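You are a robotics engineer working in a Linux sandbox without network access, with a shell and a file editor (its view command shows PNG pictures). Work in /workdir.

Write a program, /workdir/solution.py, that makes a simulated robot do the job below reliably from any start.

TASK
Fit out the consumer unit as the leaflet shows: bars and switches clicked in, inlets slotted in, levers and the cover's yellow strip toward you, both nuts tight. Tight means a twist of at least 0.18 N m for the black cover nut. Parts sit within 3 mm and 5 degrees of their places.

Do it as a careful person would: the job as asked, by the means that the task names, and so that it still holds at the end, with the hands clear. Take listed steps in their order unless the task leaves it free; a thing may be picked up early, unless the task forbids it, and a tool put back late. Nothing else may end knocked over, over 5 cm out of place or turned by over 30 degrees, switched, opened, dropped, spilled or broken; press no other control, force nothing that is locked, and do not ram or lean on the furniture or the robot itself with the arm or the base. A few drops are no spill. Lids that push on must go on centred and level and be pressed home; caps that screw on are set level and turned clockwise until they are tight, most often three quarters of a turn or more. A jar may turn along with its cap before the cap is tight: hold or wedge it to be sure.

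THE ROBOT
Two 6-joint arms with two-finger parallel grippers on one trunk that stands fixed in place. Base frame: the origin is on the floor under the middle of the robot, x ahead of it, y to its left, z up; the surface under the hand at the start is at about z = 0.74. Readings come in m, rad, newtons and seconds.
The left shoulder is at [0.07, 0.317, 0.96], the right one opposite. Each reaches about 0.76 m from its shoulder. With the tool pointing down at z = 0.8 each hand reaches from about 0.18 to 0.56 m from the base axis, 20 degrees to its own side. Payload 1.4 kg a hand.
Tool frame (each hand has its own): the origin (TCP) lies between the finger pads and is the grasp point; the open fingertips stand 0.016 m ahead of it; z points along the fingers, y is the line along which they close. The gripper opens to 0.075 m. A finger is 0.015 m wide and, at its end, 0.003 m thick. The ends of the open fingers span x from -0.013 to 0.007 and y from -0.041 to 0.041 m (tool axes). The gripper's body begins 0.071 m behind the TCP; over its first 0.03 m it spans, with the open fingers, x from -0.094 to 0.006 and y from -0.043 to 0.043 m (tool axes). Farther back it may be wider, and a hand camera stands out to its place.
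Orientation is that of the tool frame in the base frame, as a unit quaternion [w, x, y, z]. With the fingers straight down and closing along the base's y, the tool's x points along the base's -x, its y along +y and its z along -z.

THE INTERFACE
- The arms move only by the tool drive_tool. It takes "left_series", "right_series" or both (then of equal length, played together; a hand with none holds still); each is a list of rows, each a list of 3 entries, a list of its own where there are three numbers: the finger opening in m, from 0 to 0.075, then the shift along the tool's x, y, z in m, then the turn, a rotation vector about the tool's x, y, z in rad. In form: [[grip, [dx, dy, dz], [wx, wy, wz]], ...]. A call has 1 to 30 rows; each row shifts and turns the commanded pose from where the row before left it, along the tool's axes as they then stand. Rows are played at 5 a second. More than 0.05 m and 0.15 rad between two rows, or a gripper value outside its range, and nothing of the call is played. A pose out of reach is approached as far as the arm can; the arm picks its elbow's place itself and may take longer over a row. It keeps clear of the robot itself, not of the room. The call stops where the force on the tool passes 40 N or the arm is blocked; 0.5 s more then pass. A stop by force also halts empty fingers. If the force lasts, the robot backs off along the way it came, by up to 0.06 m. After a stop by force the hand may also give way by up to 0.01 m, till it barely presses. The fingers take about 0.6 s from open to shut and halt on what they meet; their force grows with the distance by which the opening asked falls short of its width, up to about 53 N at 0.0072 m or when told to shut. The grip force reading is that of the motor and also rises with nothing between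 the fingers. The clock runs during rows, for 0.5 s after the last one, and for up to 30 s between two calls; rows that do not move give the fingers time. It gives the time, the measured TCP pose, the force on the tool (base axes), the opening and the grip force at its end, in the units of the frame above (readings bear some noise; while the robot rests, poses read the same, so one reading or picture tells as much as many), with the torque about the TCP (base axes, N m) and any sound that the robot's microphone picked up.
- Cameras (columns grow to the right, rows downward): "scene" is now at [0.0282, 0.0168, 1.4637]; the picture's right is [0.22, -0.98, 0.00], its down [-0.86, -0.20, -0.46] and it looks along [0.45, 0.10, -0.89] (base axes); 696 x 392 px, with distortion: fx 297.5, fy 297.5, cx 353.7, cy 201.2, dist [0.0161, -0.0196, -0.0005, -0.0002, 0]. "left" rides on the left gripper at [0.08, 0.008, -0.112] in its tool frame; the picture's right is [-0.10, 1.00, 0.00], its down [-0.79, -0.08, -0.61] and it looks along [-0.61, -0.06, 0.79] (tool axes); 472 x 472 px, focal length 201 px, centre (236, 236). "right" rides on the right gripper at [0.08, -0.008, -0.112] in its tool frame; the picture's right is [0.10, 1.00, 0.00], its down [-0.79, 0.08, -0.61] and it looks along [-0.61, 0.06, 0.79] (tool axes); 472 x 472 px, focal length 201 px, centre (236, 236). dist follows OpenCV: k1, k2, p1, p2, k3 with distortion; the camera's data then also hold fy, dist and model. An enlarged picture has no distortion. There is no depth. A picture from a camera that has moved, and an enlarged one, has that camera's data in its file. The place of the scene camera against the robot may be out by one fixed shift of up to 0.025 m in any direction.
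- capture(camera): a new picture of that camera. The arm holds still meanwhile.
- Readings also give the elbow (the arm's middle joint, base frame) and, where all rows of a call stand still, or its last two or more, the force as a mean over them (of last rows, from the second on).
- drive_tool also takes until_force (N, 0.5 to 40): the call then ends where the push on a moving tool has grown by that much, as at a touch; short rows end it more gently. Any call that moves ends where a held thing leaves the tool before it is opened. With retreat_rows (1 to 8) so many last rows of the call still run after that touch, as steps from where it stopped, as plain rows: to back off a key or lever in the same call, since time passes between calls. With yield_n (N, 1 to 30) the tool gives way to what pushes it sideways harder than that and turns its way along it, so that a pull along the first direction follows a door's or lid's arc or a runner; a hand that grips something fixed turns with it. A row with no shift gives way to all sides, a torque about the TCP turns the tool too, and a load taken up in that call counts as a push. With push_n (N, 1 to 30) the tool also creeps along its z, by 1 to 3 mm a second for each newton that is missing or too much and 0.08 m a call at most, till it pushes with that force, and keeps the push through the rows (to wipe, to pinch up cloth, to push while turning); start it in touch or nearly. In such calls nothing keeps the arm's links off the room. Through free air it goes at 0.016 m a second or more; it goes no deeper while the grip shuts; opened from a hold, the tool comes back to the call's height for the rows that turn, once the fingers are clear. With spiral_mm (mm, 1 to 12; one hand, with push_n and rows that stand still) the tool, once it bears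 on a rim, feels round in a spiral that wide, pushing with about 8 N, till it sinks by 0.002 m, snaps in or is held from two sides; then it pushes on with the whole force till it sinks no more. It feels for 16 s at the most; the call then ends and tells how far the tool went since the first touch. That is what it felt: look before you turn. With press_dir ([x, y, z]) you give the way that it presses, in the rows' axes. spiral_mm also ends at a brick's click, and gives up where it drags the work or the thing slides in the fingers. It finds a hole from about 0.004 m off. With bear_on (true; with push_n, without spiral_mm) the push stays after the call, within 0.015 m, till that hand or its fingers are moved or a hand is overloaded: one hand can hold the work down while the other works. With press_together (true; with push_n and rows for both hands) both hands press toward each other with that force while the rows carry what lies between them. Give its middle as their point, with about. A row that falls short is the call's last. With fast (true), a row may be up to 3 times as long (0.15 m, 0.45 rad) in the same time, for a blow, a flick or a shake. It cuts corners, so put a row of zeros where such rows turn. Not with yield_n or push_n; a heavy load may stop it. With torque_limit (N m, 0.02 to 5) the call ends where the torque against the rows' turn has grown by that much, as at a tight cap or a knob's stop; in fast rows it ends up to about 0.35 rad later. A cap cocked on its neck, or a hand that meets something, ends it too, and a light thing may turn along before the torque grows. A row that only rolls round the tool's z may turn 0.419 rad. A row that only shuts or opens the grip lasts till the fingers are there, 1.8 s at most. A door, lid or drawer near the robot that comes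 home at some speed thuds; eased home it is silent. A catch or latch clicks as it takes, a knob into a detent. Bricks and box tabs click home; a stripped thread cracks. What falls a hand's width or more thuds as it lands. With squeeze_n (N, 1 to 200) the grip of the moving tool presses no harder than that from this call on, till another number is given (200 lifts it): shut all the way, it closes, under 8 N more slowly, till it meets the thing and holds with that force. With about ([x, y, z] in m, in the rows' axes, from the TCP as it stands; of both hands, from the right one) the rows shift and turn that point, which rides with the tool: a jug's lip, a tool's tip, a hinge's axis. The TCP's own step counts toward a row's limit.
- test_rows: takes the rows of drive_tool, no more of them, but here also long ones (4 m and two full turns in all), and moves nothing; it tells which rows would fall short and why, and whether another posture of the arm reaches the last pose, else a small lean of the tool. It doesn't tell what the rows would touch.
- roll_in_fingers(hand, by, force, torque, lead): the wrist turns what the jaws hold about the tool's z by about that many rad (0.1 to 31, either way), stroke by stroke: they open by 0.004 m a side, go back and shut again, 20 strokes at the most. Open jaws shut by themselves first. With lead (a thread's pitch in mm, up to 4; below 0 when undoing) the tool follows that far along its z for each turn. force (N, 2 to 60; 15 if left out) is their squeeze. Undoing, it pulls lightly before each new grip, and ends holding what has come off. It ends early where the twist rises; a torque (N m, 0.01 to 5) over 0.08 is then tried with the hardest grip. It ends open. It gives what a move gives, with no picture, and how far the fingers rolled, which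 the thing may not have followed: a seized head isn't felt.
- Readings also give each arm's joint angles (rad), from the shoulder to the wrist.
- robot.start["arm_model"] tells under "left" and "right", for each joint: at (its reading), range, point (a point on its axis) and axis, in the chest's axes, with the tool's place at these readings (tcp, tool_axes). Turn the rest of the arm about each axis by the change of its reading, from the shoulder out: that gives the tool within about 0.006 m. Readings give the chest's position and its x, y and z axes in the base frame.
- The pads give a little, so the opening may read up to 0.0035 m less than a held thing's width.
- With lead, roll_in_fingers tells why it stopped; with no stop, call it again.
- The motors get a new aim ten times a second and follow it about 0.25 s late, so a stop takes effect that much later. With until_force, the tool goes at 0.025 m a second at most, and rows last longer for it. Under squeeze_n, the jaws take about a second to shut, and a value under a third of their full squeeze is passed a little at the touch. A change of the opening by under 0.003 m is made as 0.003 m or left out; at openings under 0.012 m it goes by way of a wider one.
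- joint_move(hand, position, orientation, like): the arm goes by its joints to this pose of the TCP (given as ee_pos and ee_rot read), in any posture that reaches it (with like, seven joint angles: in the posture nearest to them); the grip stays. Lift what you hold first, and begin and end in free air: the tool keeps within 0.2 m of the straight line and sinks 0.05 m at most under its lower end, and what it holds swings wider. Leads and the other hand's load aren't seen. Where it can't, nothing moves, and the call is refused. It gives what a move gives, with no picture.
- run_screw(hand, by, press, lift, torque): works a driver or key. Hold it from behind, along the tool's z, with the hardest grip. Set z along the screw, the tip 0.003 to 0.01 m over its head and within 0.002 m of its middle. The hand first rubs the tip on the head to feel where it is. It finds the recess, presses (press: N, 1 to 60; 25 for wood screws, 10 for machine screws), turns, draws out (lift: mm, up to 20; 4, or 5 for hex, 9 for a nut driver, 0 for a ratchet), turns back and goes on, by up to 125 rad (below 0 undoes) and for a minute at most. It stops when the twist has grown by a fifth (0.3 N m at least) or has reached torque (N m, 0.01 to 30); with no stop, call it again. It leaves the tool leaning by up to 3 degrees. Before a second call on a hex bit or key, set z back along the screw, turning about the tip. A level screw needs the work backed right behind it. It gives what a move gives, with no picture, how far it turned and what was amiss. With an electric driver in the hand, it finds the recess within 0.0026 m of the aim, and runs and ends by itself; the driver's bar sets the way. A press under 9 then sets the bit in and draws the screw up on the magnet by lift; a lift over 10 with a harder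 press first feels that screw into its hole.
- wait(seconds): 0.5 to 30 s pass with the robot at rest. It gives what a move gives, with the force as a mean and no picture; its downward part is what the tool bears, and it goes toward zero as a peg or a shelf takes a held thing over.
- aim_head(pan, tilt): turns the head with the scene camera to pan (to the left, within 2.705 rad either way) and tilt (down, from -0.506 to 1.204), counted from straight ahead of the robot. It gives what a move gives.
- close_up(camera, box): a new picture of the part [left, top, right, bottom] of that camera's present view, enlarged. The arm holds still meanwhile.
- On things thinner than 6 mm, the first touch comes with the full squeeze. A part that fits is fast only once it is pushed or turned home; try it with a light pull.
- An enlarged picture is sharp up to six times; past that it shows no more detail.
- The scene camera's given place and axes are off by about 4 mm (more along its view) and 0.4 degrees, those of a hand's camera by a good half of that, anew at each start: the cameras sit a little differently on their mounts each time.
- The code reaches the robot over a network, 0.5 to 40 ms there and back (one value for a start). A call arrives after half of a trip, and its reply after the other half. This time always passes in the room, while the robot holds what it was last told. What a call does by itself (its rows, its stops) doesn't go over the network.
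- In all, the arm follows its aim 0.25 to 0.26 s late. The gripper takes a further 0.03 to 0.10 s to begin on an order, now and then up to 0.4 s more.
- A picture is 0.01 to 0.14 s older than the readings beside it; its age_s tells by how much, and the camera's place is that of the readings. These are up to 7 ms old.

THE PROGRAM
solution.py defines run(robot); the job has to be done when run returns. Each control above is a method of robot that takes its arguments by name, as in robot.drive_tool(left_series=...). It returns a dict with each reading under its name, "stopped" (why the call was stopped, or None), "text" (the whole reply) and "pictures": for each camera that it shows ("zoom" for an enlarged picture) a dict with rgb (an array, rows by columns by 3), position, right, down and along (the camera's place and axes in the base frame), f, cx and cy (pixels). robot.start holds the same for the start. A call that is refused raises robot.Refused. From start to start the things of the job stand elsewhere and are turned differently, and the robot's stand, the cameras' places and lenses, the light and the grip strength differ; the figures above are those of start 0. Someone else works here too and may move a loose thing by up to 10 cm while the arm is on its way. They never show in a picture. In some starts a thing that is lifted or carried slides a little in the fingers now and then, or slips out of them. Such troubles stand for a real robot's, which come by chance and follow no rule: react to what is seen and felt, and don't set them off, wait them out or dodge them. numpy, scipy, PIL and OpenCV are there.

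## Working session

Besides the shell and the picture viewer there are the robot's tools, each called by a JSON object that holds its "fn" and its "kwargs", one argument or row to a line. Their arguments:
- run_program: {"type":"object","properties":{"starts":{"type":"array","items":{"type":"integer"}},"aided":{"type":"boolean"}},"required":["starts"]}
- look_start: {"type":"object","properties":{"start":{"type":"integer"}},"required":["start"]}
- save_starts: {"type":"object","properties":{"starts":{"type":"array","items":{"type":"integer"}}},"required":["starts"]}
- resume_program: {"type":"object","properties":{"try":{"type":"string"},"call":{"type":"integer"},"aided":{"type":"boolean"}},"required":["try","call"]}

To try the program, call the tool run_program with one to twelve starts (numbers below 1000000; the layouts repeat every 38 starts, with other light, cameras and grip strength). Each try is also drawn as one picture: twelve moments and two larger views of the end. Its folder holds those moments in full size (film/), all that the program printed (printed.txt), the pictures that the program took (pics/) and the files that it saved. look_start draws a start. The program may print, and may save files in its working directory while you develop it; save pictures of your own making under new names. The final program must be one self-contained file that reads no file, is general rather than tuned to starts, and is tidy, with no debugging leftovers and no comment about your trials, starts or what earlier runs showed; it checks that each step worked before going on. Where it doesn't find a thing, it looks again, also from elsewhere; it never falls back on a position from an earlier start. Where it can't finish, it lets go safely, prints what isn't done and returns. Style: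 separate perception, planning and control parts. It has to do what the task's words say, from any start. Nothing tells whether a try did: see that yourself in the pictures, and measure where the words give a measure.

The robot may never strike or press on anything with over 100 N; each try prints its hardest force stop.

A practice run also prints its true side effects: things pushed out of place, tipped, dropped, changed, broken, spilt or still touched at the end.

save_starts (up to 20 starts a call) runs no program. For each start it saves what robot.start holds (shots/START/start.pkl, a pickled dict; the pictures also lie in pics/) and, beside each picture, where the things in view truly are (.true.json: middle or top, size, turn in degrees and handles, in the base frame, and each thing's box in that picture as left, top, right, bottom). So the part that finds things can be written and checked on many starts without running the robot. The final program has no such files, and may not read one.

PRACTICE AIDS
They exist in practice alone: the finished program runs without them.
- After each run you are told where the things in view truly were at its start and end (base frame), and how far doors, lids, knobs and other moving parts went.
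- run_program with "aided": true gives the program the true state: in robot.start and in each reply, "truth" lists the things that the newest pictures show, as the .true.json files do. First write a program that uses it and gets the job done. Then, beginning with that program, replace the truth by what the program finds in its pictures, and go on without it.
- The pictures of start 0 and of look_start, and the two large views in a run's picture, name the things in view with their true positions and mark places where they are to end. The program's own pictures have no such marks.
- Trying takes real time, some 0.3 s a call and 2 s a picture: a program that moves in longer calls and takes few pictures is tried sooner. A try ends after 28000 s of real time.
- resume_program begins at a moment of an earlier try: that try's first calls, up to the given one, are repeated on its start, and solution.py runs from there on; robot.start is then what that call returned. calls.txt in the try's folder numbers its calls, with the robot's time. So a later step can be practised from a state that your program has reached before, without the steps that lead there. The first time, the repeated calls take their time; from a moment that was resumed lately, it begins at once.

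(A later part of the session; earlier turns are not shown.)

```bash
cd /workdir/dev && cat src/c_models.py src/f_track.py devlib.py
```

```text
SIDES = (-1, 1)
UPRIGHT_DISC = (np.pi / 2, 0, 0)

# Places in the unit's frame (mm): x runs along the rail to the right, y away from the robot.
FLOOR, RIM, POST_X, POST_TOP, STUD_TOP = 3.5, 21, 138, 52, 69.5
RAIL_SEAT, PITCH, COVER_SEAT, COVER_TOP = 5.5, 18.2, 22.5, 33
THREAD_START, THREAD_PITCH = 60.5, 0.8
BAR_X, BAR_Y = (-80, 0, 80), -66
INLET_X, INLET_Y = (-84, -28, 28, 84), 80.1


def switch_shape(modules, colour):
    """A rail switch standing on its feet, with the lever toward -y."""
    w = 9 * modules - 0.15
    solids = [box(w, 41, (5.6, 44), WHITE), box(w, 22.1, (44, 66), WHITE),
              box(w - 2.1, (-16.7, -10.4), (66, 73), colour), box(w - 2, (-18, 0), (66, 66.4), colour)]
    for s in SIDES:
        foot = (17.8 * s, 41 * s)
        solids.append(Solid([rect(w - 1.5, (20.1 * s, 40 * s), 0), rect(w, foot, 2.5), rect(w, foot, 5.6)], WHITE))
        for x in 18 * (np.arange(modules) - (modules - 1) / 2):
            solids.append(cylinder(x, 32 * s, 3.8, (44, 44.2), STEEL, sharp=False, sides=8))
            solids.append(box((x - 3.9, x + 3.9), (41 * s, 41.2 * s), (20, 30), BLACK))
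    if colour == BLUE:
        solids.append(box((4.2, 12.9), (7.2, 16), (66, 67.6), YELLOW))
    return Shape(solids)


def bar_shape(colour):
    solids = [Solid([rect(29, 5.5, 0), rect(30, 6.5, 1), rect(30, 6.5, 16)], colour), box(28, 3.75, (16, 24), BRASS)]
    for x in 9 * (np.arange(6) - 2.5):
        solids.append(cylinder(x, 0, 2.6, (24, 26), STEEL, sharp=False, sides=8))
        solids.append(cylinder(x, 20, 1.95, (-3.85, 3.85), BLACK, sides=8).moved(turn=UPRIGHT_DISC))
    return Shape(solids, 1.2 * MM)


def inlet_shape():
    return Shape([box(17.3, 6.9, (0, 36), SLATE), box(22, 2, (0, 35), SLATE),
                  cylinder(0, 18, 11.5, (-7.4, 7.4), (190, 180, 170)).moved(turn=UPRIGHT_DISC)], 1.2 * MM)


def nut_shape():
    return Shape([cylinder(0, 0, 12.1, (12.5, 26.4), BLACK), cylinder(0, 0, 9, (0, 2.4), BLACK),
                  cylinder(0, 0, 6.7, (2.4, 12.5), BLACK), cylinder(0, 0, 2.75, (26.4, 26.5), SOOT, sides=8)], MM)


def cover_shape():
    """The cover with its window and the collar round it; the yellow strip lies toward -y."""
    plate, collar = (COVER_TOP - 2.5, COVER_TOP), (COVER_TOP, 46)
    solids = [box(111, (-60, -38), (COVER_TOP, COVER_TOP + 0.2), YELLOW)]
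    for s in SIDES:
        solids += [box(155, (23.5 * s, 95 * s), plate, WHITE), box((111 * s, 155 * s), 23.5, plate, WHITE),
                   box(155, (92 * s, 95 * s), (0, plate[0]), WHITE), box((152 * s, 155 * s), 92, (0, plate[0]), WHITE),
                   box(113.9, (23.5 * s, 26.4 * s), collar, WHITE), box((111 * s, 113.9 * s), 23.5, collar, WHITE),
                   cylinder(POST_X * s, 0, 3.3, (COVER_TOP, COVER_TOP + 0.05), BLACK, sharp=False, sides=8)]
    return Shape(solids, 2.5 * MM)


def pocket(x, y, half_x, half_y, cheek, top, wall, lead):
    """Two U-shaped guides with a lead-in, which take a part by its ends."""
    levels = ((0, FLOOR), (0, top - lead), (lead, top))
    solids = []
    for s in SIDES:
        end = x + s * (half_x + wall)
        across = (y - half_y - wall, y + half_y + wall)
        solids.append(Solid([rect((x + s * (half_x + d), end), across, z) for d, z in levels], GREY))
        for r in SIDES:
            rings = [rect((x + s * cheek, end), (y + r * (half_y + d), y + r * (half_y + wall)), z) for d, z in levels]
            solids.append(Solid(rings, GREY))
    return solids


def unit_shape():
    solids = [box(155, 95, (0, FLOOR), GREY), box(155, (-95, -92.1), (FLOOR, RIM), GREY),
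              box(121, 17.5, (FLOOR, 10.5), STEEL, sharp=False)]
    for s in SIDES:
        stop = [rect((x * s, 118 * s), 22, z) for x, z in ((109.5, FLOOR), (109.5, 25), (112.5, 29.2))]
        solids += [box((152.1 * s, 155 * s), 92.1, (FLOOR, RIM), GREY), Solid(stop, SLATE),
                   box((112 * s, 155 * s), (92.1, 95), (FLOOR, RIM), GREY),
                   box((155 * s, 177 * s), 11.9, (0, FLOOR), GREY),
                   cylinder(POST_X * s, 0, 7, (FLOOR, POST_TOP), GREY),
                   cylinder(POST_X * s, 0, 2.5, (POST_TOP, STUD_TOP), STEEL, sharp=False, sides=8)]
    for x in BAR_X:
        solids += pocket(x, BAR_Y, 30.3, 6.8, 24.4, 9, 2.7, 2.3)
    for x in INLET_X:
        solids += pocket(x, INLET_Y, 22.3, 2.3, 18.3, 27.2, 3.1, 1.8)
    return Shape(solids, 2.5 * MM)


def finger_shape(side):
    """A finger as its hand's camera sees it, in the tool's axes and with the pad at y = 0."""
    levels = ((-62, -94, 4, 30), (-35, -56, 2.5, 20), (-11, -32.5, 1.3, 8), (15, -6.5, 0, 2.5))
    rings = [[(back, side * inner, z), (5, side * inner, z), (5, side * outer, z), (back, side * (inner + 2), z)][::side]
             for z, back, inner, outer in levels]
    return Shape([Solid(rings[k:k + 2], BLACK, sharp=k == 2) for k in range(3)], MM)


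SHAPES = {"finger +": finger_shape(1), "finger -": finger_shape(-1),
          "breaker": switch_shape(1, BLACK), "main switch": switch_shape(2, RED),
          "leakage switch": switch_shape(2, BLUE), "earth bar": bar_shape(GREEN),
          "neutral bar": bar_shape(BLUE), "inlet": inlet_shape(), "nut": nut_shape(),
          "cover": cover_shape(), "unit": unit_shape(),
          "leaflet": Shape([box(210, (0, 2), (0, 305), WHITE)], 2.5 * MM),
          "trunk": Shape([box((-100, 163), 434, (780, 857), BLACK, False), box((-120, 20), 70, (857, 1400), BLACK)], 1)}
WIDE_SWITCHES, BARS = ("main switch", "leakage switch"), ("earth bar", "neutral bar")
SWITCHES = WIDE_SWITCHES + ("breaker",)
WEIGHTS = {"main switch": 2.0, "leakage switch": 2.0, "breaker": 1.1, "earth bar": 0.5, "neutral bar": 0.5,
           "inlet": 0.2, "nut": 0.1, "cover": 2.5}


def resting(kind, up, x=0.0, y=0.0, yaw=0.0):
    """The pose of a thing that rests on the table with this axis up and its middle over x, y."""
    shape = SHAPES[kind]
    R = rot(yaw * EZ) @ Rotation.align_vectors([EZ], [up])[0].as_matrix()
    middle = R @ shape.middle
    return pose((x - middle[0], y - middle[1], TABLE_Z - (shape.corners @ R[2]).min()), R)


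# ======================================================================================
# Perception: where a hand truly is
# ======================================================================================


class ArmModel:
    """Learns from the hand's camera how the true tool pose differs from the motors' readings.

    A Kalman filter holds six values each for: the place of the arm's foot, the joints' offsets,
    their sag, their play, the play taken up by weight, the tool's seat, and a rest that is
    only valid near the present posture.
    """
    FOOT, OFFSET, SAG, PLAY, DROOP, SEAT, REST = (slice(k, k + 6) for k in range(0, 42, 6))
    USUAL = 1e-3 * np.ravel([[0, 0, 0, 0, -10, 0], [0] * 6, [0, 0.6, -0.5, 8, 6, 1], [-2.8, -0.7, 0, -0.4, -0.8, -0.8],
                             [0, 0, 0, 1.5, 2, 1.3], [0] * 6, [0] * 6])
    SPREAD = 1e-3 * np.ravel([[25, 25, 6, 5, 12, 8], [15, 15, 15, 55, 50, 40], [0, 1, 1.5, 4, 5, 3], [0.7] * 6,
                              [0, 0, 0, 1.5, 1.5, 2], [1.5, 1.5, 1.5, 5, 5, 5], [0.8, 0.8, 0.7, 2.5, 2.5, 2.5]])
    HALF_PLAY = 0.003

    def __init__(self, kinematics):
        self.kinematics = kinematics
        self.values, self.covariance = self.USUAL.copy(), np.diag(self.SPREAD ** 2)

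    def _motion(self, *parts):
        twist = sum(self.values[part] for part in parts)
        return pose(twist[:3], rot(twist[3:]))

    def _joint_errors(self, q, play):
        """The matrix that turns the filter's values into errors of the joint angles."""
        load = self.kinematics.weight_torques(q)
        factors = (0, 1, load, play, np.tanh(load / 0.08), 0, 0)
        return np.hstack([np.eye(6) * factor for factor in factors])

    def tool(self, q, play=0.0):
        true = q + self._joint_errors(q, play) @ self.values
        return self._motion(self.FOOT) @ self.kinematics.forward(true) @ self._motion(self.SEAT, self.REST)

    def rough_chain(self, q):
        """Joints' points and axes and the tool's pose for many readings, without sag and play."""
        points, axes, T = self.kinematics.chain(q + self.values[self.OFFSET])
        foot = self._motion(self.FOOT)
        return apply(foot, points), axes, foot @ T @ self._motion(self.SEAT, self.REST)

    def rough_joints(self, T):
        """Readings for many tool poses, without sag and play, and their room to the limits."""
        plain = inv(self._motion(self.FOOT)) @ T @ inv(self._motion(self.SEAT, self.REST))
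        return self.kinematics.inverse(plain, self.values[self.OFFSET])

    def joints(self, T, play=0.0):
        q, _ = self.rough_joints(T)
        return q + self.values[self.OFFSET] - self._joint_errors(q, play) @ self.values

    def moved(self, change):
        """Forgets the local rest as the joints move away."""
        keep = np.ones(42)
        keep[self.REST] = np.exp(-0.15 - np.linalg.norm(change) / 0.7)
        self.values *= keep
        self.covariance = self.covariance * np.outer(keep, keep) + np.diag((1 - keep ** 2) * self.SPREAD ** 2)

    def _effect(self, q, play):
        T = self.kinematics.forward(q)
        H = self.kinematics.jacobian(q + self.values[self.OFFSET]) @ self._joint_errors(q, play)
        H[:, self.SEAT] = H[:, self.REST] = np.kron(np.eye(2), self.tool(q, play)[:3, :3])
        H[:, self.FOOT] = np.eye(6)
        H[:3, 3:6] = np.cross(np.eye(3), T[:3, 3]).T
        return H

    def _widened(self, slip):
        """The covariance, if the arm is taken to have slipped so many times beyond what is usual."""
        return self.covariance + np.diag(slip * np.r_[[0] * 36, [0.005] * 3, [0.012] * 3]) ** 2

    def doubt(self, q, play=0.0, slip=0):
        """A root of the covariance of the tool's shift and turn."""
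        H = self._effect(q, play)
        return np.linalg.cholesky(H @ self._widened(slip) @ H.T)

    def learn(self, q, play, T, left, slip=0):
        """Takes in that the tool was seen at T; `left` is the covariance left, in units of the doubt."""
        self.covariance = self._widened(slip)
        root = self.doubt(q, play)
        gain = np.linalg.solve(root, self._effect(q, play) @ self.covariance).T
        for _ in range(3):
            now = self.tool(q, play)
            self.values += gain @ np.linalg.solve(root, np.r_[T[:3, 3] - now[:3, 3], rotvec(T @ inv(now))])
        self.covariance += gain @ (left - np.eye(6)) @ gain.T


def align_roughly(picture, freedom, world, carried):
    """Moves a badly known camera until the picture shows wood where the table is bare."""
    grid = np.mgrid[4:picture.size[0]:14, 4:picture.size[1]:14].reshape(2, -1).T.astype(float)
    scenery = Scenery(picture, carried + world.bodies)
    solid, depth, _ = scenery.cast(grid)
    on_things = scenery.body[solid] >= len(carried)
    things = apply(picture.T, picture.rays(grid[on_things]) * depth[on_things, None])
    wood = picture.on_level(grid[solid < 0], TABLE_Z)
    wood = wood[world.inside_table(wood) > 0][::2]
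    random = np.random.default_rng(0)
    mean, covariance = np.zeros(6), np.eye(6)
    for _ in range(6):
        amounts = random.multivariate_normal(mean, covariance, 1000)
        twists = amounts @ freedom.basis.T
        moved = (np.vstack([things, wood]) - freedom.pivot - twists[:, None, :3]) @ rot(twists[:, 3:]) + freedom.pivot
        wooden = picture.classes_at(picture.project(moved)) == WOODEN
        score = wooden[:, len(things):].sum(1) - wooden[:, :len(things)].sum(1) - 0.3 * (amounts ** 2).sum(1)
        best = amounts[np.argsort(-score)[:50]]
        mean, covariance = best.mean(0), np.cov(best.T)
    freedom.move(best[0])

import time, pickle, os, traceback
cv2.setNumThreads(1)
np.set_printoptions(precision=1,suppress=True,linewidth=200,floatmode='fixed')
_LOG=[]; _F=open('log.txt','w'); _T0=time.time(); _N=[0]
os.makedirs('v',exist_ok=True)
def log(*a): _LOG.append(a)
def say(*a):
    print('%4.0f'%(time.time()-_T0),*[('%.2f'%x if isinstance(x,(float,np.floating)) else '(%.2f,%d)'%x if isinstance(x,tuple) and len(x)==2 and isinstance(x[1],int) else x) for x in a],file=_F,flush=True)
def keep(pic,outline=None):
    _N[0]+=1; s=2 if pic.rgb.shape[1]<800 else 1
    im=cv2.resize(np.ascontiguousarray(pic.rgb[:,:,::-1]),None,fx=s,fy=s,interpolation=cv2.INTER_CUBIC)
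    if outline is not None and len(outline.pixels):
        off,cl=outline.search(3)
        for (u,v),o,c in zip(outline.pixels,off,cl):
            cv2.circle(im,(int(((u+.5)*s-.5)*16),int(((v+.5)*s-.5)*16)),18,(0,255,0) if abs(o)<1.2 and c>0.3 else ((0,255,255) if c>0.3 else (0,0,255)),-1,cv2.LINE_AA,4)
    cv2.imwrite('v/%03d.jpg'%_N[0],im,[1,80]); return '#%d'%_N[0]
def show(arm,fit,start,rough):
    T=arm.pose
    say('  look',keep(fit.picture,fit.outlines[0]),arm.hand[0],fit.support(),'R'*int(rough),'corr',(T[:3,3]-start[:3,3])/MM,'%.1f'%(gap(T,start)[1]/DEG),*(['held',fit.support(arm.held)] if arm.held else []))
def finish(): pickle.dump(_LOG,open('log.pkl','wb'))
class Spy:
    STD=('clock','left_','right_','chest','head pan','left joints allow','right joints allow')
    def __init__(s,r): s.r=r; s.start=r.start; s.Refused=r.Refused; s.n=0
    def __getattr__(s,name):
        def call(**k):
            s.n+=1; rep=getattr(s.r,name)(**k)
            if name not in ('capture','close_up','test_rows') or 'heard' in rep['text']:
                odd=[l for l in rep['text'].split('\n') if not l.startswith(s.STD)]
                if odd: say('   !!',s.n,name,' | '.join(odd)[:600],[k for k in rep if not k.startswith(s.STD+('text','stopped','pictures'))])
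            return rep
        return call
def err(A,B): D=inv(A)@B; return np.r_[D[:3,3]/MM,rotvec(D)/DEG]
import gzip
class _P(pickle.Pickler):
    def persistent_id(s,o):
        if isinstance(o,Spy): return 'robot'
        if isinstance(o,type) and globals().get(o.__name__) is o: return o.__name__
def checkpoint(job,tag,*extra):
    os.makedirs('ck',exist_ok=True)
    with gzip.open('ck/%d.pkl'%job.robot.n,'wb',1) as f: _P(f).dump((job,)+extra)
    say('  CK',job.robot.n,tag)
def restore(robot,run,n):
    import glob
    spy=Spy(robot); spy.n=n
    class U(pickle.Unpickler):
        def persistent_load(s,i): return spy if i=='robot' else globals()[i]
    return U(gzip.open(glob.glob('/workdir/runs/%s*/ck/%d.pkl'%(run,n))[0])).load()
_TR=collections.Counter()
def count_trouble(step):
    _TR[step.name]+=1
    if _TR[step.name]>=3: raise KeyError('too many troubles')
```

```bash
cd /workdir/dev && cat src/e_detect.py
```

```text
# ======================================================================================
# Perception: finding things on the table
# ======================================================================================

USUAL_UPS = {"main switch": (EZ, EX, -EX), "leakage switch": (EZ, EX, -EX),
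             "earth bar": (EZ, EY), "neutral bar": (EZ, EY), "leaflet": (rot(25 * DEG * EX) @ EZ,)}
FALLEN_UPS = {"main switch": (EY, -EY), "leakage switch": (EY, -EY), "breaker": (EX, -EX, EY, -EY),
              "earth bar": (EX,), "neutral bar": (EX,), "inlet": (EY,), "nut": (-EZ, unit((0, 1, 0.31)))}


def stitched(tiles):
    """One picture's data from enlarged parts of the same view."""
    f = np.mean([t["f"] for t in tiles])
    low = np.min([-np.array([t["cx"], t["cy"]]) / t["f"] for t in tiles], 0)
    high = np.max([(np.array(t["rgb"].shape[1::-1]) - (t["cx"], t["cy"])) / t["f"] for t in tiles], 0)
    (width, height), (cx, cy) = ((high - low) * f).astype(int), -low * f
    rgb = np.zeros((height, width, 3), np.uint8)
    for t in tiles:
        k = f / t["f"]
        warp = np.array([[k, 0, cx - 0.5 - k * (t["cx"] + 1.5)], [0, k, cy - 0.5 - k * (t["cy"] + 1.5)]])
        padded = cv2.copyMakeBorder(t["rgb"], 2, 2, 2, 2, cv2.BORDER_REPLICATE)
        cv2.warpAffine(padded, warp, (width, height), rgb, cv2.INTER_LINEAR, cv2.BORDER_TRANSPARENT)
    return dict(tiles[0], rgb=rgb, f=f, cx=cx, cy=cy)


def coloured_like(picture, body, others, count=900):
    """How well a body's colours match the picture: the share, and a weighted area (cm2)."""
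    pixels, step = picture.grid(apply(body.T, body.shape.corners), count)
    scenery = Scenery(picture, [body] + list(others))
    solid, depth, _ = scenery.cast(pixels)
    mine = scenery.body[solid] == 0
    due, seen = classify(scenery.colour)[solid[mine]], picture.classes_at(pixels[mine])
    plain = np.isin(due, (LIGHT, DARK))
    match = np.where(due == seen, 1, 0.4 * (plain & np.isin(seen, (LIGHT, DARK))))
    area = (100 * step * depth[mine] / picture.f) ** 2
    return match.sum() / (len(match) + 1), float((area * np.where(plain, 2 * match - 1, 4 * match - 1)).sum())


def interfere(a, b):
    """Whether two bodies would take up the same room."""
    for one, other in ((a, b), (b, a)):
        core = one.shape.middle + 0.7 * (one.shape.points[:60] - one.shape.middle)
        heights = other.shape.planes[..., :3] @ apply(inv(other.T) @ one.T, core).T - other.shape.planes[..., 3:]
        if (heights < 0).all(1).any(0).mean() > 0.15:
            return True
    return False


def near(body, others, margin=0.02):
    return [other for other in others if other is not body
            and np.linalg.norm(other.middle - body.middle) < other.shape.radius + body.shape.radius + margin]


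def refit(picture, body, others, starts, freedom):
    """Fits a body anew from several starting poses, leaves it at the best one and gives its support."""
    best, most = body.T, 0
    for body.T in starts:
        support = Fit([picture], [body], [freedom()], others, (20, 10, 5, 3), 200).support()[0]
        if support > most + 0.02:
            best, most = body.T, support
        if most > 0.8:
            break
    body.T = best
    return most


def refit_resting(picture, body, others):
    steps = sorted(itertools.product((0, -1, 1, -2, 2), repeat=2), key=np.linalg.norm)
    starts = [shifted(body.T, (7 * MM * x, 7 * MM * y, 0)) for x, y in steps]
    return refit(picture, body, others, starts, lambda: sliding(body, 6 * MM, 10 * DEG))


def refit_held(picture, body, others, tool):
    steps = sorted(itertools.product((0, -1, 1), (0, -1, 1), (0, -1, 1, -2, 2)), key=np.linalg.norm)[:21]
    pad, axes = apply(tool, PAD), tool[:3, :3]
    starts = [shifted(turned(body.T, 12 * DEG * turn * axes[:, 1], pad), axes @ (6 * MM * x, 0, 6 * MM * z)) for x, z, turn in steps]
    return refit(picture, body, others, starts, lambda: Freedom([body], pad, (5 * MM, MM, 5 * MM), (2 * DEG, 10 * DEG, 2 * DEG), axes))


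def read_lever(picture, body, others):
    """Settles the side of a switch's lever and notes how red it is; the outline tells neither."""
    kinds = WIDE_SWITCHES if body.kind in WIDE_SWITCHES else [body.kind]
    poses = [body.T, body.T @ pose(rotation=rot(np.pi * EZ))]
    match = np.array([[coloured_like(picture, Body(kind, T), others, 5000)[1] for T in poses] for kind in kinds])
    body.T = poses[int(match[:, 1].max() > match[:, 0].max() + 0.03)]
    body.redness += match[0].max() - match[-1].max()


def sort_wide_switches(bodies):
    """Makes the reddest of the wide switches the main one."""
    wide = sorted((body for body in bodies if body.kind in WIDE_SWITCHES), key=lambda body: -body.redness)
    for body, kind in zip(wide, sorted((body.kind for body in wide), key=WIDE_SWITCHES.index)):
        body.kind = kind


class Finder:
    """Searches a picture, laid flat on the table's plane, for the top views of things."""
    CELL = 1.25 * MM
    DIRECTIONS = 8

    def __init__(self, picture, low=(0.05, -0.9), high=(1.25, 0.9)):
        self.picture, self.low = picture, np.array(low)
        x, y = np.mgrid[low[0]:high[0]:self.CELL, low[1]:high[1]:self.CELL]
        pixels = picture.project(np.dstack([x, y, np.full_like(x, TABLE_Z)])).astype(np.float32)
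        self.seen = picture.holds(pixels)
        self.classes = cv2.remap(picture.classes, pixels, None, cv2.INTER_NEAREST, borderValue=DARK)
        self.table = self._table_outline()
        self.on_table = cv2.fillConvexPoly(np.zeros_like(self.classes), self.table, 1)
        flat = cv2.GaussianBlur(np.log(sample(picture.image, pixels) + 12) @ CONTRAST.T.astype(np.float32), (0, 0), 0.6)
        dx, dy = (cv2.Sobel(flat, -1, *order, scale=0.25) for order in ((0, 1), (1, 0)))
        twice, strength = (dx + 1j * dy) ** 2 @ np.ones(3, np.complex64), (dx * dx + dy * dy).sum(2)
        self.direction = self._direction(np.angle(twice) / 2)
        self.edge = (strength > 0.06 ** 2) & (cv2.dilate(self.classes, np.ones((3, 3))) != WOODEN)

    def _direction(self, angle):
        return np.round(angle / np.pi * self.DIRECTIONS).astype(int) % self.DIRECTIONS

    def _table_outline(self):
        wood = cv2.morphologyEx((self.classes == WOODEN).astype(np.uint8), cv2.MORPH_OPEN, np.ones((7, 7)))
        pieces = cv2.findContours(wood, cv2.RETR_EXTERNAL, cv2.CHAIN_APPROX_SIMPLE)[0]
        return cv2.convexHull(max(pieces, key=cv2.contourArea, default=np.zeros((1, 1, 2), np.int32)))

    @functools.cache
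    def _marks(self, stride):
        """For each cell, bits for its colour class and for the directions of the edges near it."""
        marks = np.left_shift(1 << self.DIRECTIONS, self.classes.astype(np.uint16))
        disc = cv2.getStructuringElement(cv2.MORPH_ELLIPSE, (stride + 1 | 1,) * 2)
        for d in range(self.DIRECTIONS):
            marks |= cv2.dilate((self.edge & (self.direction == d)).astype(np.uint8), disc) << d
        return (marks * self.on_table).ravel()

    @staticmethod
    @functools.cache
    def _top_view(kind, up):
        """Points on a resting thing with their colour bits, and points on its edges with their normals' angles."""
        body = Body(kind, resting(kind, up))
        view = {"rgb": np.zeros((400, 400, 3)), "f": 3 * 180 / body.shape.radius, "cx": 200, "cy": 200}
        above = Picture(view, None, pose((0, 0, TABLE_Z + 3), np.diag([1, -1, -1])))
        pixels, _ = above.grid(apply(body.T, body.shape.corners), 400)
        scenery = Scenery(above, [body])
        solid, depth, _ = scenery.cast(pixels)
        hits = np.random.default_rng(0).permutation(np.flatnonzero((solid >= 0) & (depth > 2.9)))[:40]
        faces = apply(above.T, above.rays(pixels[hits]) * depth[hits, None])
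        bits = 1 << Finder.DIRECTIONS + classify(scenery.colour[solid[hits]]).astype(int)
        faces[::4] = faces[::4] * (0.9, 0.9, 0) + (0, 0, TABLE_Z + 5 * MM)
        bits[::4] = 0xFE << Finder.DIRECTIONS
        outline = Outline(above, [body], most=600)
        outline.keep(outline.local[:, 2] > 2.9)
        beside = np.vstack([outline.pixels + side * 12 * outline.across for side in SIDES])
        bare = np.random.default_rng(0).permutation(np.flatnonzero(scenery.cast(beside)[0] < 0))[:24]
        around = apply(above.T, above.rays(beside[bare]) * np.tile(outline.local[:, 2], 2)[bare, None])
        faces, bits = np.vstack([faces, around]), np.r_[bits, [1 << Finder.DIRECTIONS + WOODEN] * len(bare)]
        edges, along = apply(body.T, outline.points[:60]), outline.directions[:60] @ body.T[:3, :3].T
        return faces, bits.astype(np.uint16), edges, np.arctan2(along[:, 1], along[:, 0]) + np.pi / 2

    def guesses(self, kind, up, taken, count):
        """The best matching places of a thing that rests with this axis up, away from those taken."""
        faces, bits, edges, normals = self._top_view(kind, tuple(up))
        radius, eye = SHAPES[kind].radius, self.picture.T[:3, 3]
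        stride = 7 if radius > 0.1 else 3 if radius > 0.05 else 2
        marks = self._marks(stride)
        room = cv2.erode(self.on_table, np.ones((9, 9)))
        room &= cv2.dilate((self.seen & (self.classes != WOODEN)).astype(np.uint8), np.ones((stride ** 2,) * 2))
        for body in taken:
            corners = apply(body.T, body.shape.corners)
            behind = self.picture.on_level(self.picture.project(corners), np.minimum(corners[..., 2:], TABLE_Z + 0.03))
            for hidden in (behind[..., 1::-1] - self.low[::-1]) / self.CELL:
                cv2.fillConvexPoly(room, cv2.convexHull(np.clip(hidden, -3000, 3000).astype(np.int32)), 0)
        places = self.low + np.argwhere(room[::stride, ::stride]) * stride * self.CELL

        def cells(xy):
            return (np.round(xy / self.CELL) @ (self.classes.shape[1], 1)).astype(np.int32)

        points = np.vstack([faces, edges])
        spread = ((eye[2] - TABLE_Z) / np.maximum(eye[2] - points[:, 2], 0.02))[:, None]
        starts = cells(spread[:, None] * (places - eye[:2]))
        found = [np.zeros((0, 4))]
        for yaw in np.arange(0, 2 * np.pi, 1.2 * stride * self.CELL / radius):
            offsets = cells(spread * (points @ rot(yaw * EZ).T)[:, :2] + eye[:2] - self.low)[:, None]
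            due = np.r_[bits, 1 << self._direction(normals + yaw - 0.12) | 1 << self._direction(normals + yaw + 0.12)]
            due = due.astype(np.uint16)[:, None]
            likely = np.flatnonzero((marks.take(starts[:10] + offsets[:10], mode="clip") & due[:10] > 0).sum(0) >= 5)
            hits = marks.take(starts[:, likely] + offsets, mode="clip") & due > 0
            score = (hits[:len(faces)].mean(0) + hits[len(faces):].mean(0)) / 2
            found.append(np.column_stack([score, places[likely], np.full(len(likely), yaw)])[score > 0.4])
        found, best = np.vstack(found), []
        while len(found) and len(best) < count:
            _, x, y, yaw = found[found[:, 0].argmax()]
            best.append(Body(kind, resting(kind, up, x, y, yaw)))
            found = found[np.hypot(found[:, 1] - x, found[:, 2] - y) > 0.4 * radius]
        return best

    def find(self, kinds, known, fallen=False):
        """Bodies of the listed kinds, as far as the picture shows them beside those known."""
        wanted, found, options = list(kinds), [], []
        for kind in dict.fromkeys(wanted):
            for up in USUAL_UPS.get(kind, (EZ,)) + FALLEN_UPS.get(kind, ()) * fallen:
                options += self.guesses(kind, up, known, wanted.count(kind) + 3)
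        worth = {body: self._worth(body, known, 0.45) for body in options}
        while worth and max(worth.values()) > 0:
            guess = max(worth, key=worth.get)
            del worth[guess]
            body = self.polished(guess, known + found) if guess.kind in wanted else None
            if body and not any(interfere(body, other) for other in near(body, known + found)):
                wanted.remove(body.kind)
                found.append(body)
                for other in near(body, worth):
                    worth[other] = 0 if interfere(body, other) else self._worth(other, known + found, 0.45)
        for body in found:
            if body.kind in SWITCHES:
                read_lever(self.picture, body, near(body, known + found))
        return found + self.find(wanted, known + found, fallen) if found and wanted else found

    def polished(self, guess, known):
        """The best fit near a guess; rows of holes and screws also fit one step further on."""
        shifts = [side * 8 * MM * axis for axis in guess.T[:3, :3].T if abs(axis[2]) < 0.1 for side in SIDES]
        options = [guess] + [Body(guess.kind, shifted(guess.T, shift)) for shift in shifts]
        worth = [self._worth(body, known, 0.62) for body in options]
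        return options[np.argmax(worth)] if max(worth) > 0 else None

    def _worth(self, body, known, least):
        others = near(body, known)
        fit = Fit([self.picture], [body], [sliding(body, 4 * MM, 8 * DEG)], others, reaches=(6, 3), most=150)
        share, area = coloured_like(self.picture, body, others, 400)
        support, _ = fit.support()
        body.q = (round(support, 2), round(share, 2))
        return area * support ** 6 if support > least and share > 0.5 else 0

    def find_large(self, kind, known):
        """The one large thing of this kind, in a picture whose camera may be higher or lower than given."""
        options = []
        for guess in self.guesses(kind, USUAL_UPS.get(kind, (EZ,))[0], known, 3):
            for body in (guess, Body(kind, turned(guess.T, np.pi * EZ))):
                trial = copy.copy(self.picture)
                freedoms = [sliding(body, 0.01, 3 * DEG), Freedom([trial], body.middle, (0, 0, 0.015), 0, trial.T[:3, :3])]
                options.append((Fit([trial], [body], freedoms, known, (14, 7, 3), 120).support()[0], body))
        support, body = max(options, key=lambda option: option[0], default=(0, None))
        return [body] if support > 0.3 else []


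def find_trunk(picture):
    """The robot's own plate in the frame of a scene picture, by its front and side edges."""
    high, steps = SHAPES["trunk"].corners[0].max(0), np.arange(-32, 33) * MM

    def edge(points, outward):
        colours = np.log(sample(picture.image, picture.project(points[:, None] + steps[:, None] * outward)) + 12)
        change = np.minimum(np.linalg.norm(colours[:, 2:] - colours[:, :-2], axis=2), 0.3).mean(0)
        return steps[1:][np.argmax(change > 0.75 * change.max())]

    x = edge(np.linspace(high * (1, -0.9, 1), high * (1, 0.9, 1), 200), EX)
    y = edge(high + np.outer(x - np.linspace(0.003, 0.02, 20), EX), EY)
    return Body("trunk", pose((x, y, 0)))


def survey(picture, kinds):
    """The table's outline, the things on it and the trunk; sets the camera's height and tilt right on the way."""
    def settle(bodies, spread, reaches):
        camera = Freedom([picture], picture.T[:3, 3], (0, 0, 0.015), (0.3 * DEG, 0.3 * DEG, 0))
        Fit([picture], bodies, [camera] + [sliding(body, spread, 2 * DEG) for body in bodies], (), reaches, 150)

    finder, bodies = Finder(picture), []
    for kind in ("leaflet", "unit", "cover"):
        bodies += finder.find_large(kind, bodies)
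    if bodies:
        settle(bodies, 0.02, (16, 8, 4))
        finder = Finder(picture)
        bodies = [finder.polished(body, []) or body for body in bodies]
        bodies += finder.find([kind for kind in kinds if kind != "cover"], bodies)
        sort_wide_switches(bodies)
        settle(bodies, 0.01, (3, 3))
    return finder.low + finder.table[:, 0, ::-1] * finder.CELL, bodies, find_trunk(picture)
```

```bash
cd /workdir/dev && cat src/d_vision.py; cat an11.py off.py
```

```text
# ======================================================================================
# Perception: fitting the models' edges to pictures
# ======================================================================================

# Brightness and two colour differences, from relative changes of red, green and blue.
CONTRAST = np.array([[0.33, 0.34, 0.33], [1.6, -1.6, 0], [0, 1.4, -1.4]])

PALETTE = np.array([WOOD, WHITE, BLUE, GREEN, RED, YELLOW], float)
WOODEN, LIGHT, DARK = 0, 1, len(PALETTE)


def classify(colours):
    """The palette entry with the nearest hue; DARK for dark shades of white."""
    hue = np.log(colours + 12) @ CONTRAST[1:].T
    nearest = np.linalg.norm(hue[:, None] - np.log(PALETTE + 12) @ CONTRAST[1:].T, axis=2).argmin(1)
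    return np.where((nearest == LIGHT) & (colours.mean(1) < 100), DARK, nearest).astype(np.uint8)


def colour_table(rgb):
    """The class of every colour for the camera that took this picture of the wooden table."""
    colours = rgb[::3, ::3].reshape(-1, 3).astype(float)
    _, reddish, yellowish = (np.log(colours + 12) @ CONTRAST.T).T
    wooden = (reddish > 0.3) & (yellowish > 0.25) & (reddish + yellowish > 0.75)
    for _ in range(3):
        gain = WOOD / np.median(colours[wooden], 0)
        wooden = classify(colours * gain) == WOODEN
    return classify((4 * np.indices((64, 64, 64)).reshape(3, -1).T + 1.5) * gain).reshape(64, 64, 64)


class Picture:
    """A picture without distortion; T is the camera's pose (x right, y down, z along)."""

    def __init__(self, data, table, T=None):
        self.rgb, self.table = data["rgb"], table
        self.f = float(data["f"])
        self.centre = np.array([data["cx"], data["cy"]]) - 0.5
        self.size = np.array(self.rgb.shape[1::-1])
        self.T = camera_pose(data) if T is None else T

    def image(self):
        return self.rgb.astype(np.float32)

    def classes(self):
        return self.table[tuple(np.moveaxis(cv2.medianBlur(self.rgb, 3) // 4, 2, 0))]

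    def classes_at(self, pixels):
        cells = np.clip(np.round(pixels), 0, self.size - 1).astype(int)
        return self.classes[cells[..., 1], cells[..., 0]]

    def grid(self, points, count):
        """About so many pixels, evenly spread over the part of the picture that holds these points."""
        pixels = np.clip(self.project(points).reshape(-1, 2), 0, self.size - 1)
        low, high = pixels.min(0), pixels.max(0) + 1
        step = np.sqrt(np.prod(high - low) / count)
        return np.mgrid[low[0]:high[0]:step, low[1]:high[1]:step].reshape(2, -1).T, step

    def pixels(self, local):
        return local[..., :2] / np.maximum(local[..., 2:], 1e-3) * self.f + self.centre

    def project(self, points):
        return self.pixels(apply(inv(self.T), points))

    def rays(self, pixels):
        flat = (np.asarray(pixels, float) - self.centre) / self.f
        return np.concatenate([flat, np.ones_like(flat[..., :1])], -1)

    def on_level(self, pixels, z):
        rays = self.rays(pixels) @ self.T[:3, :3].T
        return self.T[:3, 3] + rays * ((z - self.T[2, 3]) / rays[..., 2:])

    def holds(self, pixels, border=0):
        return ((pixels >= border) & (pixels <= self.size - 1 - border)).all(-1)


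def camera_pose(data):
    axes = np.column_stack([data["right"], data["down"], data["along"]])
    return pose(data["position"], Rotation.from_matrix(axes).as_matrix())


def sample(image, pixels):
    """The image read at an array (rows, columns, 2) of places."""
    places = np.ascontiguousarray(pixels, np.float32)
    return cv2.remap(image, places, None, cv2.INTER_LINEAR, borderMode=cv2.BORDER_REPLICATE)


class Scenery:
    """The solids of some bodies as one camera sees them, ready for ray casting."""

    def __init__(self, picture, bodies):
        self.picture = picture
        planes, corners = [], []
        for body in bodies:
            T = inv(picture.T) @ body.T
            normals = body.shape.planes[..., :3] @ T[:3, :3].T
            planes.append(np.dstack([normals, body.shape.planes[..., 3] + normals @ T[:3, 3]]))
            corners.append(apply(T, body.shape.corners))
        counts = [len(p) for p in planes]
        self.first = np.cumsum([0] + counts)
        self.body = np.r_[np.repeat(np.arange(len(bodies)), counts), -1]
        self.colour = np.vstack([b.shape.colour for b in bodies] + [WOOD])
        self.sharp = np.concatenate([b.shape.sharp for b in bodies] + [[True]])
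        self.planes = np.concatenate(planes).astype(np.float32)
        corners = np.concatenate(corners)
        pixels = picture.pixels(corners)
        self.low, self.high = pixels.min(1), pixels.max(1)
        self.in_view = np.flatnonzero((corners[..., 2].max(1) > 0) & (self.high > 0).all(1)
                                      & (self.low < picture.size).all(1))

    def cast(self, pixels):
        """For each pixel: the solid seen there (-1 for the table), its depth, its shaded colour."""
        low, high = self.low[self.in_view], self.high[self.in_view]
        u, v = pixels[:, :1], pixels[:, 1:]
        ray, near = np.nonzero((u >= low[:, 0]) & (u <= high[:, 0]) & (v >= low[:, 1]) & (v <= high[:, 1]))
        near = self.in_view[near]
        planes = self.planes[near]
        slope = (planes[..., :3] @ self.picture.rays(pixels).astype(np.float32)[ray, :, None])[..., 0]
        reach = planes[..., 3] / np.where(np.abs(slope) < 1e-9, 1e-9, slope)
        entries = np.where(slope < 0, reach, -np.inf)
        face, entry = entries.argmax(1), entries.max(1)
        hits = np.flatnonzero((entry > 0) & (entry <= np.where(slope >= 0, reach, np.inf).min(1)))
        hits = hits[np.argsort(-entry[hits])]
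        solid, depth, upward = np.full(len(pixels), -1), np.full(len(pixels), np.inf), np.ones(len(pixels))
        solid[ray[hits]], depth[ray[hits]] = near[hits], entry[hits]
        upward[ray[hits]] = planes[hits, face[hits], :3] @ self.picture.T[2, :3]
        return solid, depth, self.colour[solid] * (0.66 + 0.34 * upward)[:, None]


class Outline:
    """Points on the visible edges of some bodies, with the change of colour due across each."""
    STEP = 1.6  # pixels to either side at which the colours are compared

    def __init__(self, picture, bodies, others=(), most=250):
        self.picture, self.bodies = picture, bodies
        scenery = Scenery(picture, list(bodies) + list(others))
        chosen = [self._facing(body, most) for body in bodies]
        self.body = np.repeat(np.arange(len(bodies)), [len(c) for c in chosen])
        self.index = np.concatenate(chosen)
        self.points = np.concatenate([b.shape.points[c] for b, c in zip(bodies, chosen)])
        self.directions = np.concatenate([b.shape.directions[c] for b, c in zip(bodies, chosen)])
        own = np.concatenate([b.shape.owner[c] for b, c in zip(bodies, chosen)]) + scenery.first[self.body]
        self.update()
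        sides = np.concatenate([self.pixels - self.STEP * self.across, self.pixels + self.STEP * self.across])
        solid, depth, colour = (a.reshape((2, -1) + a.shape[1:]) for a in scenery.cast(sides))
        hidden = (solid != own) & (depth < self.local[:, 2] * (1 - 6 / picture.f) - 0.5 * MM)
        self.change = np.log((colour[1] + 12) / (colour[0] + 12)) @ CONTRAST.T
        self.keep((solid == own).any(0) & ~hidden.any(0) & scenery.sharp[solid].all(0)
                  & (np.linalg.norm(self.change, axis=1) > 0.15))

    def _facing(self, body, most):
        shape, T = body.shape, inv(self.picture.T) @ body.T
        inside = np.flatnonzero(self.picture.holds(self.picture.pixels(apply(T, shape.points)), 3))
        toward = inv(T)[:3, 3] - shape.points[inside]
        front = (shape.normals[inside] * toward[:, None]).sum(-1) > 0
        seen = np.where(shape.smooth[inside], front[:, 0] != front[:, 1], front.any(1))
        return inside[seen][:most * (4 if shape.radius > 0.1 else 1)]

    def keep(self, mask):
        for name in ("body", "index", "points", "directions", "change"):
            setattr(self, name, getattr(self, name)[mask])
        self.update()

    def update(self):
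        """Follows the present poses of the bodies and of the camera."""
        T = np.array([inv(self.picture.T) @ b.T for b in self.bodies])[self.body]
        self.local = (T[:, :3, :3] @ self.points[..., None])[..., 0] + T[:, :3, 3]
        along = (T[:, :3, :3] @ self.directions[..., None])[..., 0]
        self.pixels = self.picture.pixels(self.local)
        flat = unit(along[:, :2] * self.local[:, 2:] - self.local[:, :2] * along[:, 2:])
        self.across = flat[:, ::-1] * [1, -1]

    def leverage(self):
        """The points, and how many pixels each moves across its edge for a shift in space."""
        depth = np.maximum(self.local[:, 2:], 1e-3)
        toward = -(self.across * self.local[:, :2]).sum(1, keepdims=True) / depth
        rate = np.hstack([self.across, toward]) * self.picture.f / depth
        return apply(self.picture.T, self.local), rate @ self.picture.T[:3, :3].T

    def search(self, reach):
        """How far across each edge the picture shows it, and how clearly (0 to 1)."""
        if not len(self.pixels):
            return np.zeros(0), np.zeros(0)
        steps = np.arange(-reach - 2, reach + 3.0)
        line = self.pixels[:, None] + steps[:, None] * self.across[:, None]
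        along = (self.across[:, ::-1] * [1, -1])[:, None]
        profile = sum(sample(self.picture.image, line + k * along) for k in (-1.5, 0, 1.5)) / 3
        weights = (unit(self.change) @ CONTRAST) / (profile.mean(1) + 12)
        value = (profile * weights[:, None]).sum(-1)
        response = value[:, 2:] - value[:, :-2]
        left, middle, right = response[:, :-2], response[:, 1:-1], response[:, 2:]
        due = 0.03 + 0.2 * np.linalg.norm(self.change, axis=1, keepdims=True)
        clear = np.where((middle >= left) & (middle > right), np.tanh(np.maximum(middle, 0) / due) ** 2, 0)
        best = (clear * np.exp(-0.5 * (steps[2:-2] / reach) ** 2)).argmax(1)
        rows = np.arange(len(best))
        a, b, c = left[rows, best], middle[rows, best], right[rows, best]
        fine = np.clip(0.5 * (c - a) / np.maximum(2 * b - a - c, 1e-6), -0.5, 0.5)
        return steps[2:-2][best] + fine, clear[rows, best]


class Freedom:
    """A rigid motion that some bodies or cameras may share, with its spread beforehand."""

    def __init__(self, members, pivot, shift=0, turn=0, axes=np.eye(3), basis=None):
        self.members, self.pivot = list(members), np.array(pivot, float)
        spread = np.r_[np.broadcast_to(shift, 3), np.broadcast_to(turn, 3)]
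        self.basis = (np.kron(np.eye(2), axes) * spread)[:, spread > 0] if basis is None else basis
        self.used = np.zeros(self.basis.shape[1])

    def move(self, amount):
        self.used = self.used + amount
        twist = self.basis @ amount
        step = shifted(turned(np.eye(4), twist[3:], self.pivot), twist[:3])
        self.pivot = self.pivot + twist[:3]
        for member in self.members:
            member.T = step @ member.T

    def share(self, outline):
        """For each point: 1 if it moves against the camera, -1 if the camera does, else 0."""
        moves = np.array([body in self.members for body in outline.bodies], float)
        return moves[outline.body] - (outline.picture in self.members)


def sliding(body, shift, turn):
    """The freedom of a thing that rests on a level surface."""
    return Freedom([body], body.middle, (shift, shift, 0), (0, 0, turn))


def gripped(body, tool, picture):
    """The freedom of a held thing; none along the camera's view, which a picture tells badly."""
    across = unit(np.cross(tool[:3, 1], body.middle - picture.T[:3, 3]))
    axes = np.column_stack([across, tool[:3, 1], np.cross(across, tool[:3, 1])])
    return Freedom([body], tool[:3, 3], (2 * MM, MM, 0), 2 * DEG, axes)


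class Fit:
    """Moves bodies and cameras, within their freedoms, until the edges lie on the pictures'."""
    WEIGHT = 0.25  # neighbouring points on an edge do not tell independent things

    def __init__(self, pictures, bodies, freedoms, others=(), reaches=(10, 5, 3), most=250):
        self.bodies, self.freedoms = list(bodies), freedoms
        for reach in reaches:
            self.outlines = [Outline(p, self.bodies, others, most) for p in pictures]
            for _ in range(2):
                self._step(reach)
        found = [o.search(3) for o in self.outlines]
        offset, clear = (np.concatenate(column) for column in zip(*found))
        self.body = np.concatenate([o.body for o in self.outlines])
        self.agreement = np.minimum(clear / 0.5, 1) * np.exp(-0.5 * (offset / 1.5) ** 2)

    def _step(self, reach):
        rows, offsets, weights = [], [], []
        for outline in self.outlines:
            offset, clear = outline.search(reach)
            points, rate = outline.leverage()
            rows.append(np.hstack([np.hstack([rate, np.cross(points - f.pivot, rate)]) @ f.basis
                                   * f.share(outline)[:, None] for f in self.freedoms]))
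            offsets.append(offset)
            weights.append(clear)
        J, offset, weight = np.vstack(rows), np.concatenate(offsets), np.concatenate(weights)
        used = np.concatenate([f.used for f in self.freedoms])
        amount = np.zeros(len(used))
        for scale in np.geomspace(0.7 * reach, max(0.6, 0.15 * reach), 5):
            w = self.WEIGHT * weight / (1 + ((offset - J @ amount) / scale) ** 2) ** 2 / scale ** 2
            self.information = (J.T * w) @ J + np.eye(len(used))
            amount = np.linalg.solve(self.information, (J.T * w) @ offset - used)
        cuts = np.cumsum([len(f.used) for f in self.freedoms])[:-1]
        for freedom, part in zip(self.freedoms, np.split(amount, cuts)):
            freedom.move(part)
        for outline in self.outlines:
            outline.update()

    def support(self, *bodies):
        """The share of these bodies' visible edge points that the pictures confirm, and their count."""
        mine = np.isin(self.body, [k for k, body in enumerate(self.bodies) if body in bodies or not bodies])
        return float(self.agreement[mine].sum() / (mine.sum() + 3)), int(mine.sum())
exec(open('/workdir/dev/off.py').read())
import re
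for f in sorted(g for a in sys.argv[1:] for g in glob.glob('/workdir/runs/%s*/log.txt'%a)):
    L=open(f).read().split('\n'); run=f.split('/')[-2]
    for i,l in enumerate(L):
        m=re.search(r'CK (\d+) hover',l)
        if not m: continue
        job,step,move=ck(run,int(m[1]))
        if step.kind not in SWITCHES: continue
        G=inv(job.arm.hold); P=np.vstack([np.linspace((6.5,0,16),(6.5,0,-34),51),np.linspace((-5,0,16),(-54,0,-34),51)])*MM
        p=apply(G,P); k=np.where(p[:,2]<.066,p[:,0],1).argmin(); over=-p[k,0]-SHAPES[step.kind].high[0]
        out=[]
        for l in L[i+1:]:
            if 'CK' in l or 'TROUBLE' in l: break
            if ' seen ' in l and len(out)<3: out.append(','.join(re.search(r'\[(.*?)\]',l)[1].split()[:3]))
            if 'pressed' in l: out.append('P'+l.split()[2]+l.split()[-1][0])
            if 'pop' in l: out.append('pop')
        print(run[-7:],step.name[:4],step.name[-3:-1],job.arm.hand[0],'flat->'+('nb' if G[0,0]<0 else 'free'),'wrist %+d'%round(np.arcsin(-G[0,2])/DEG),'over %.1f at b=%d'%(over/MM,16-P[k,2]/MM),*out)
# offline: load all sources + restore checkpoints
import os,sys,glob
os.environ['OMP_NUM_THREADS']=os.environ['OPENBLAS_NUM_THREADS']='1'
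os.makedirs('/tmp/off',exist_ok=True); os.chdir('/tmp/off')
exec(compile(''.join(open(f).read() for f in sorted(glob.glob('/workdir/dev/src/*.py'))+['/workdir/dev/devlib.py']),'/workdir/solution.py','exec'))
class _R: start={}; Refused=Exception
def ck(run,n): return restore(_R,run,n)
def logs(run): return pickle.load(open(glob.glob('/workdir/runs/%s*/log.pkl'%run)[0],'rb'))
_F=sys.stdout
import json
def pics(run):
    """call number -> picture data"""
    d=glob.glob('/workdir/runs/%s*'%run)[0]
    calls=[int(l.split()[0]) for l in open(d+'/calls.txt') if 'close_up' in l]
    files=sorted(glob.glob(d+'/pics/*_zoom.json'),key=lambda f:int(f.split('/')[-1].split('_')[0]))
    return dict(zip(calls[len(calls)-len(files):],files))
def data(f): return dict(json.load(open(f)),rgb=np.ascontiguousarray(cv2.imread(f[:-4]+'png')[:,:,::-1]))
def scene(run,job,after):
    P=pics(run); n=next(n for n in P if n>=after and all(n+k in P for k in range(12)) and n+12 not in P)
    return Picture(stitched([data(P[n+k]) for k in range(12)]),job.head.colours,job.head.T)
```

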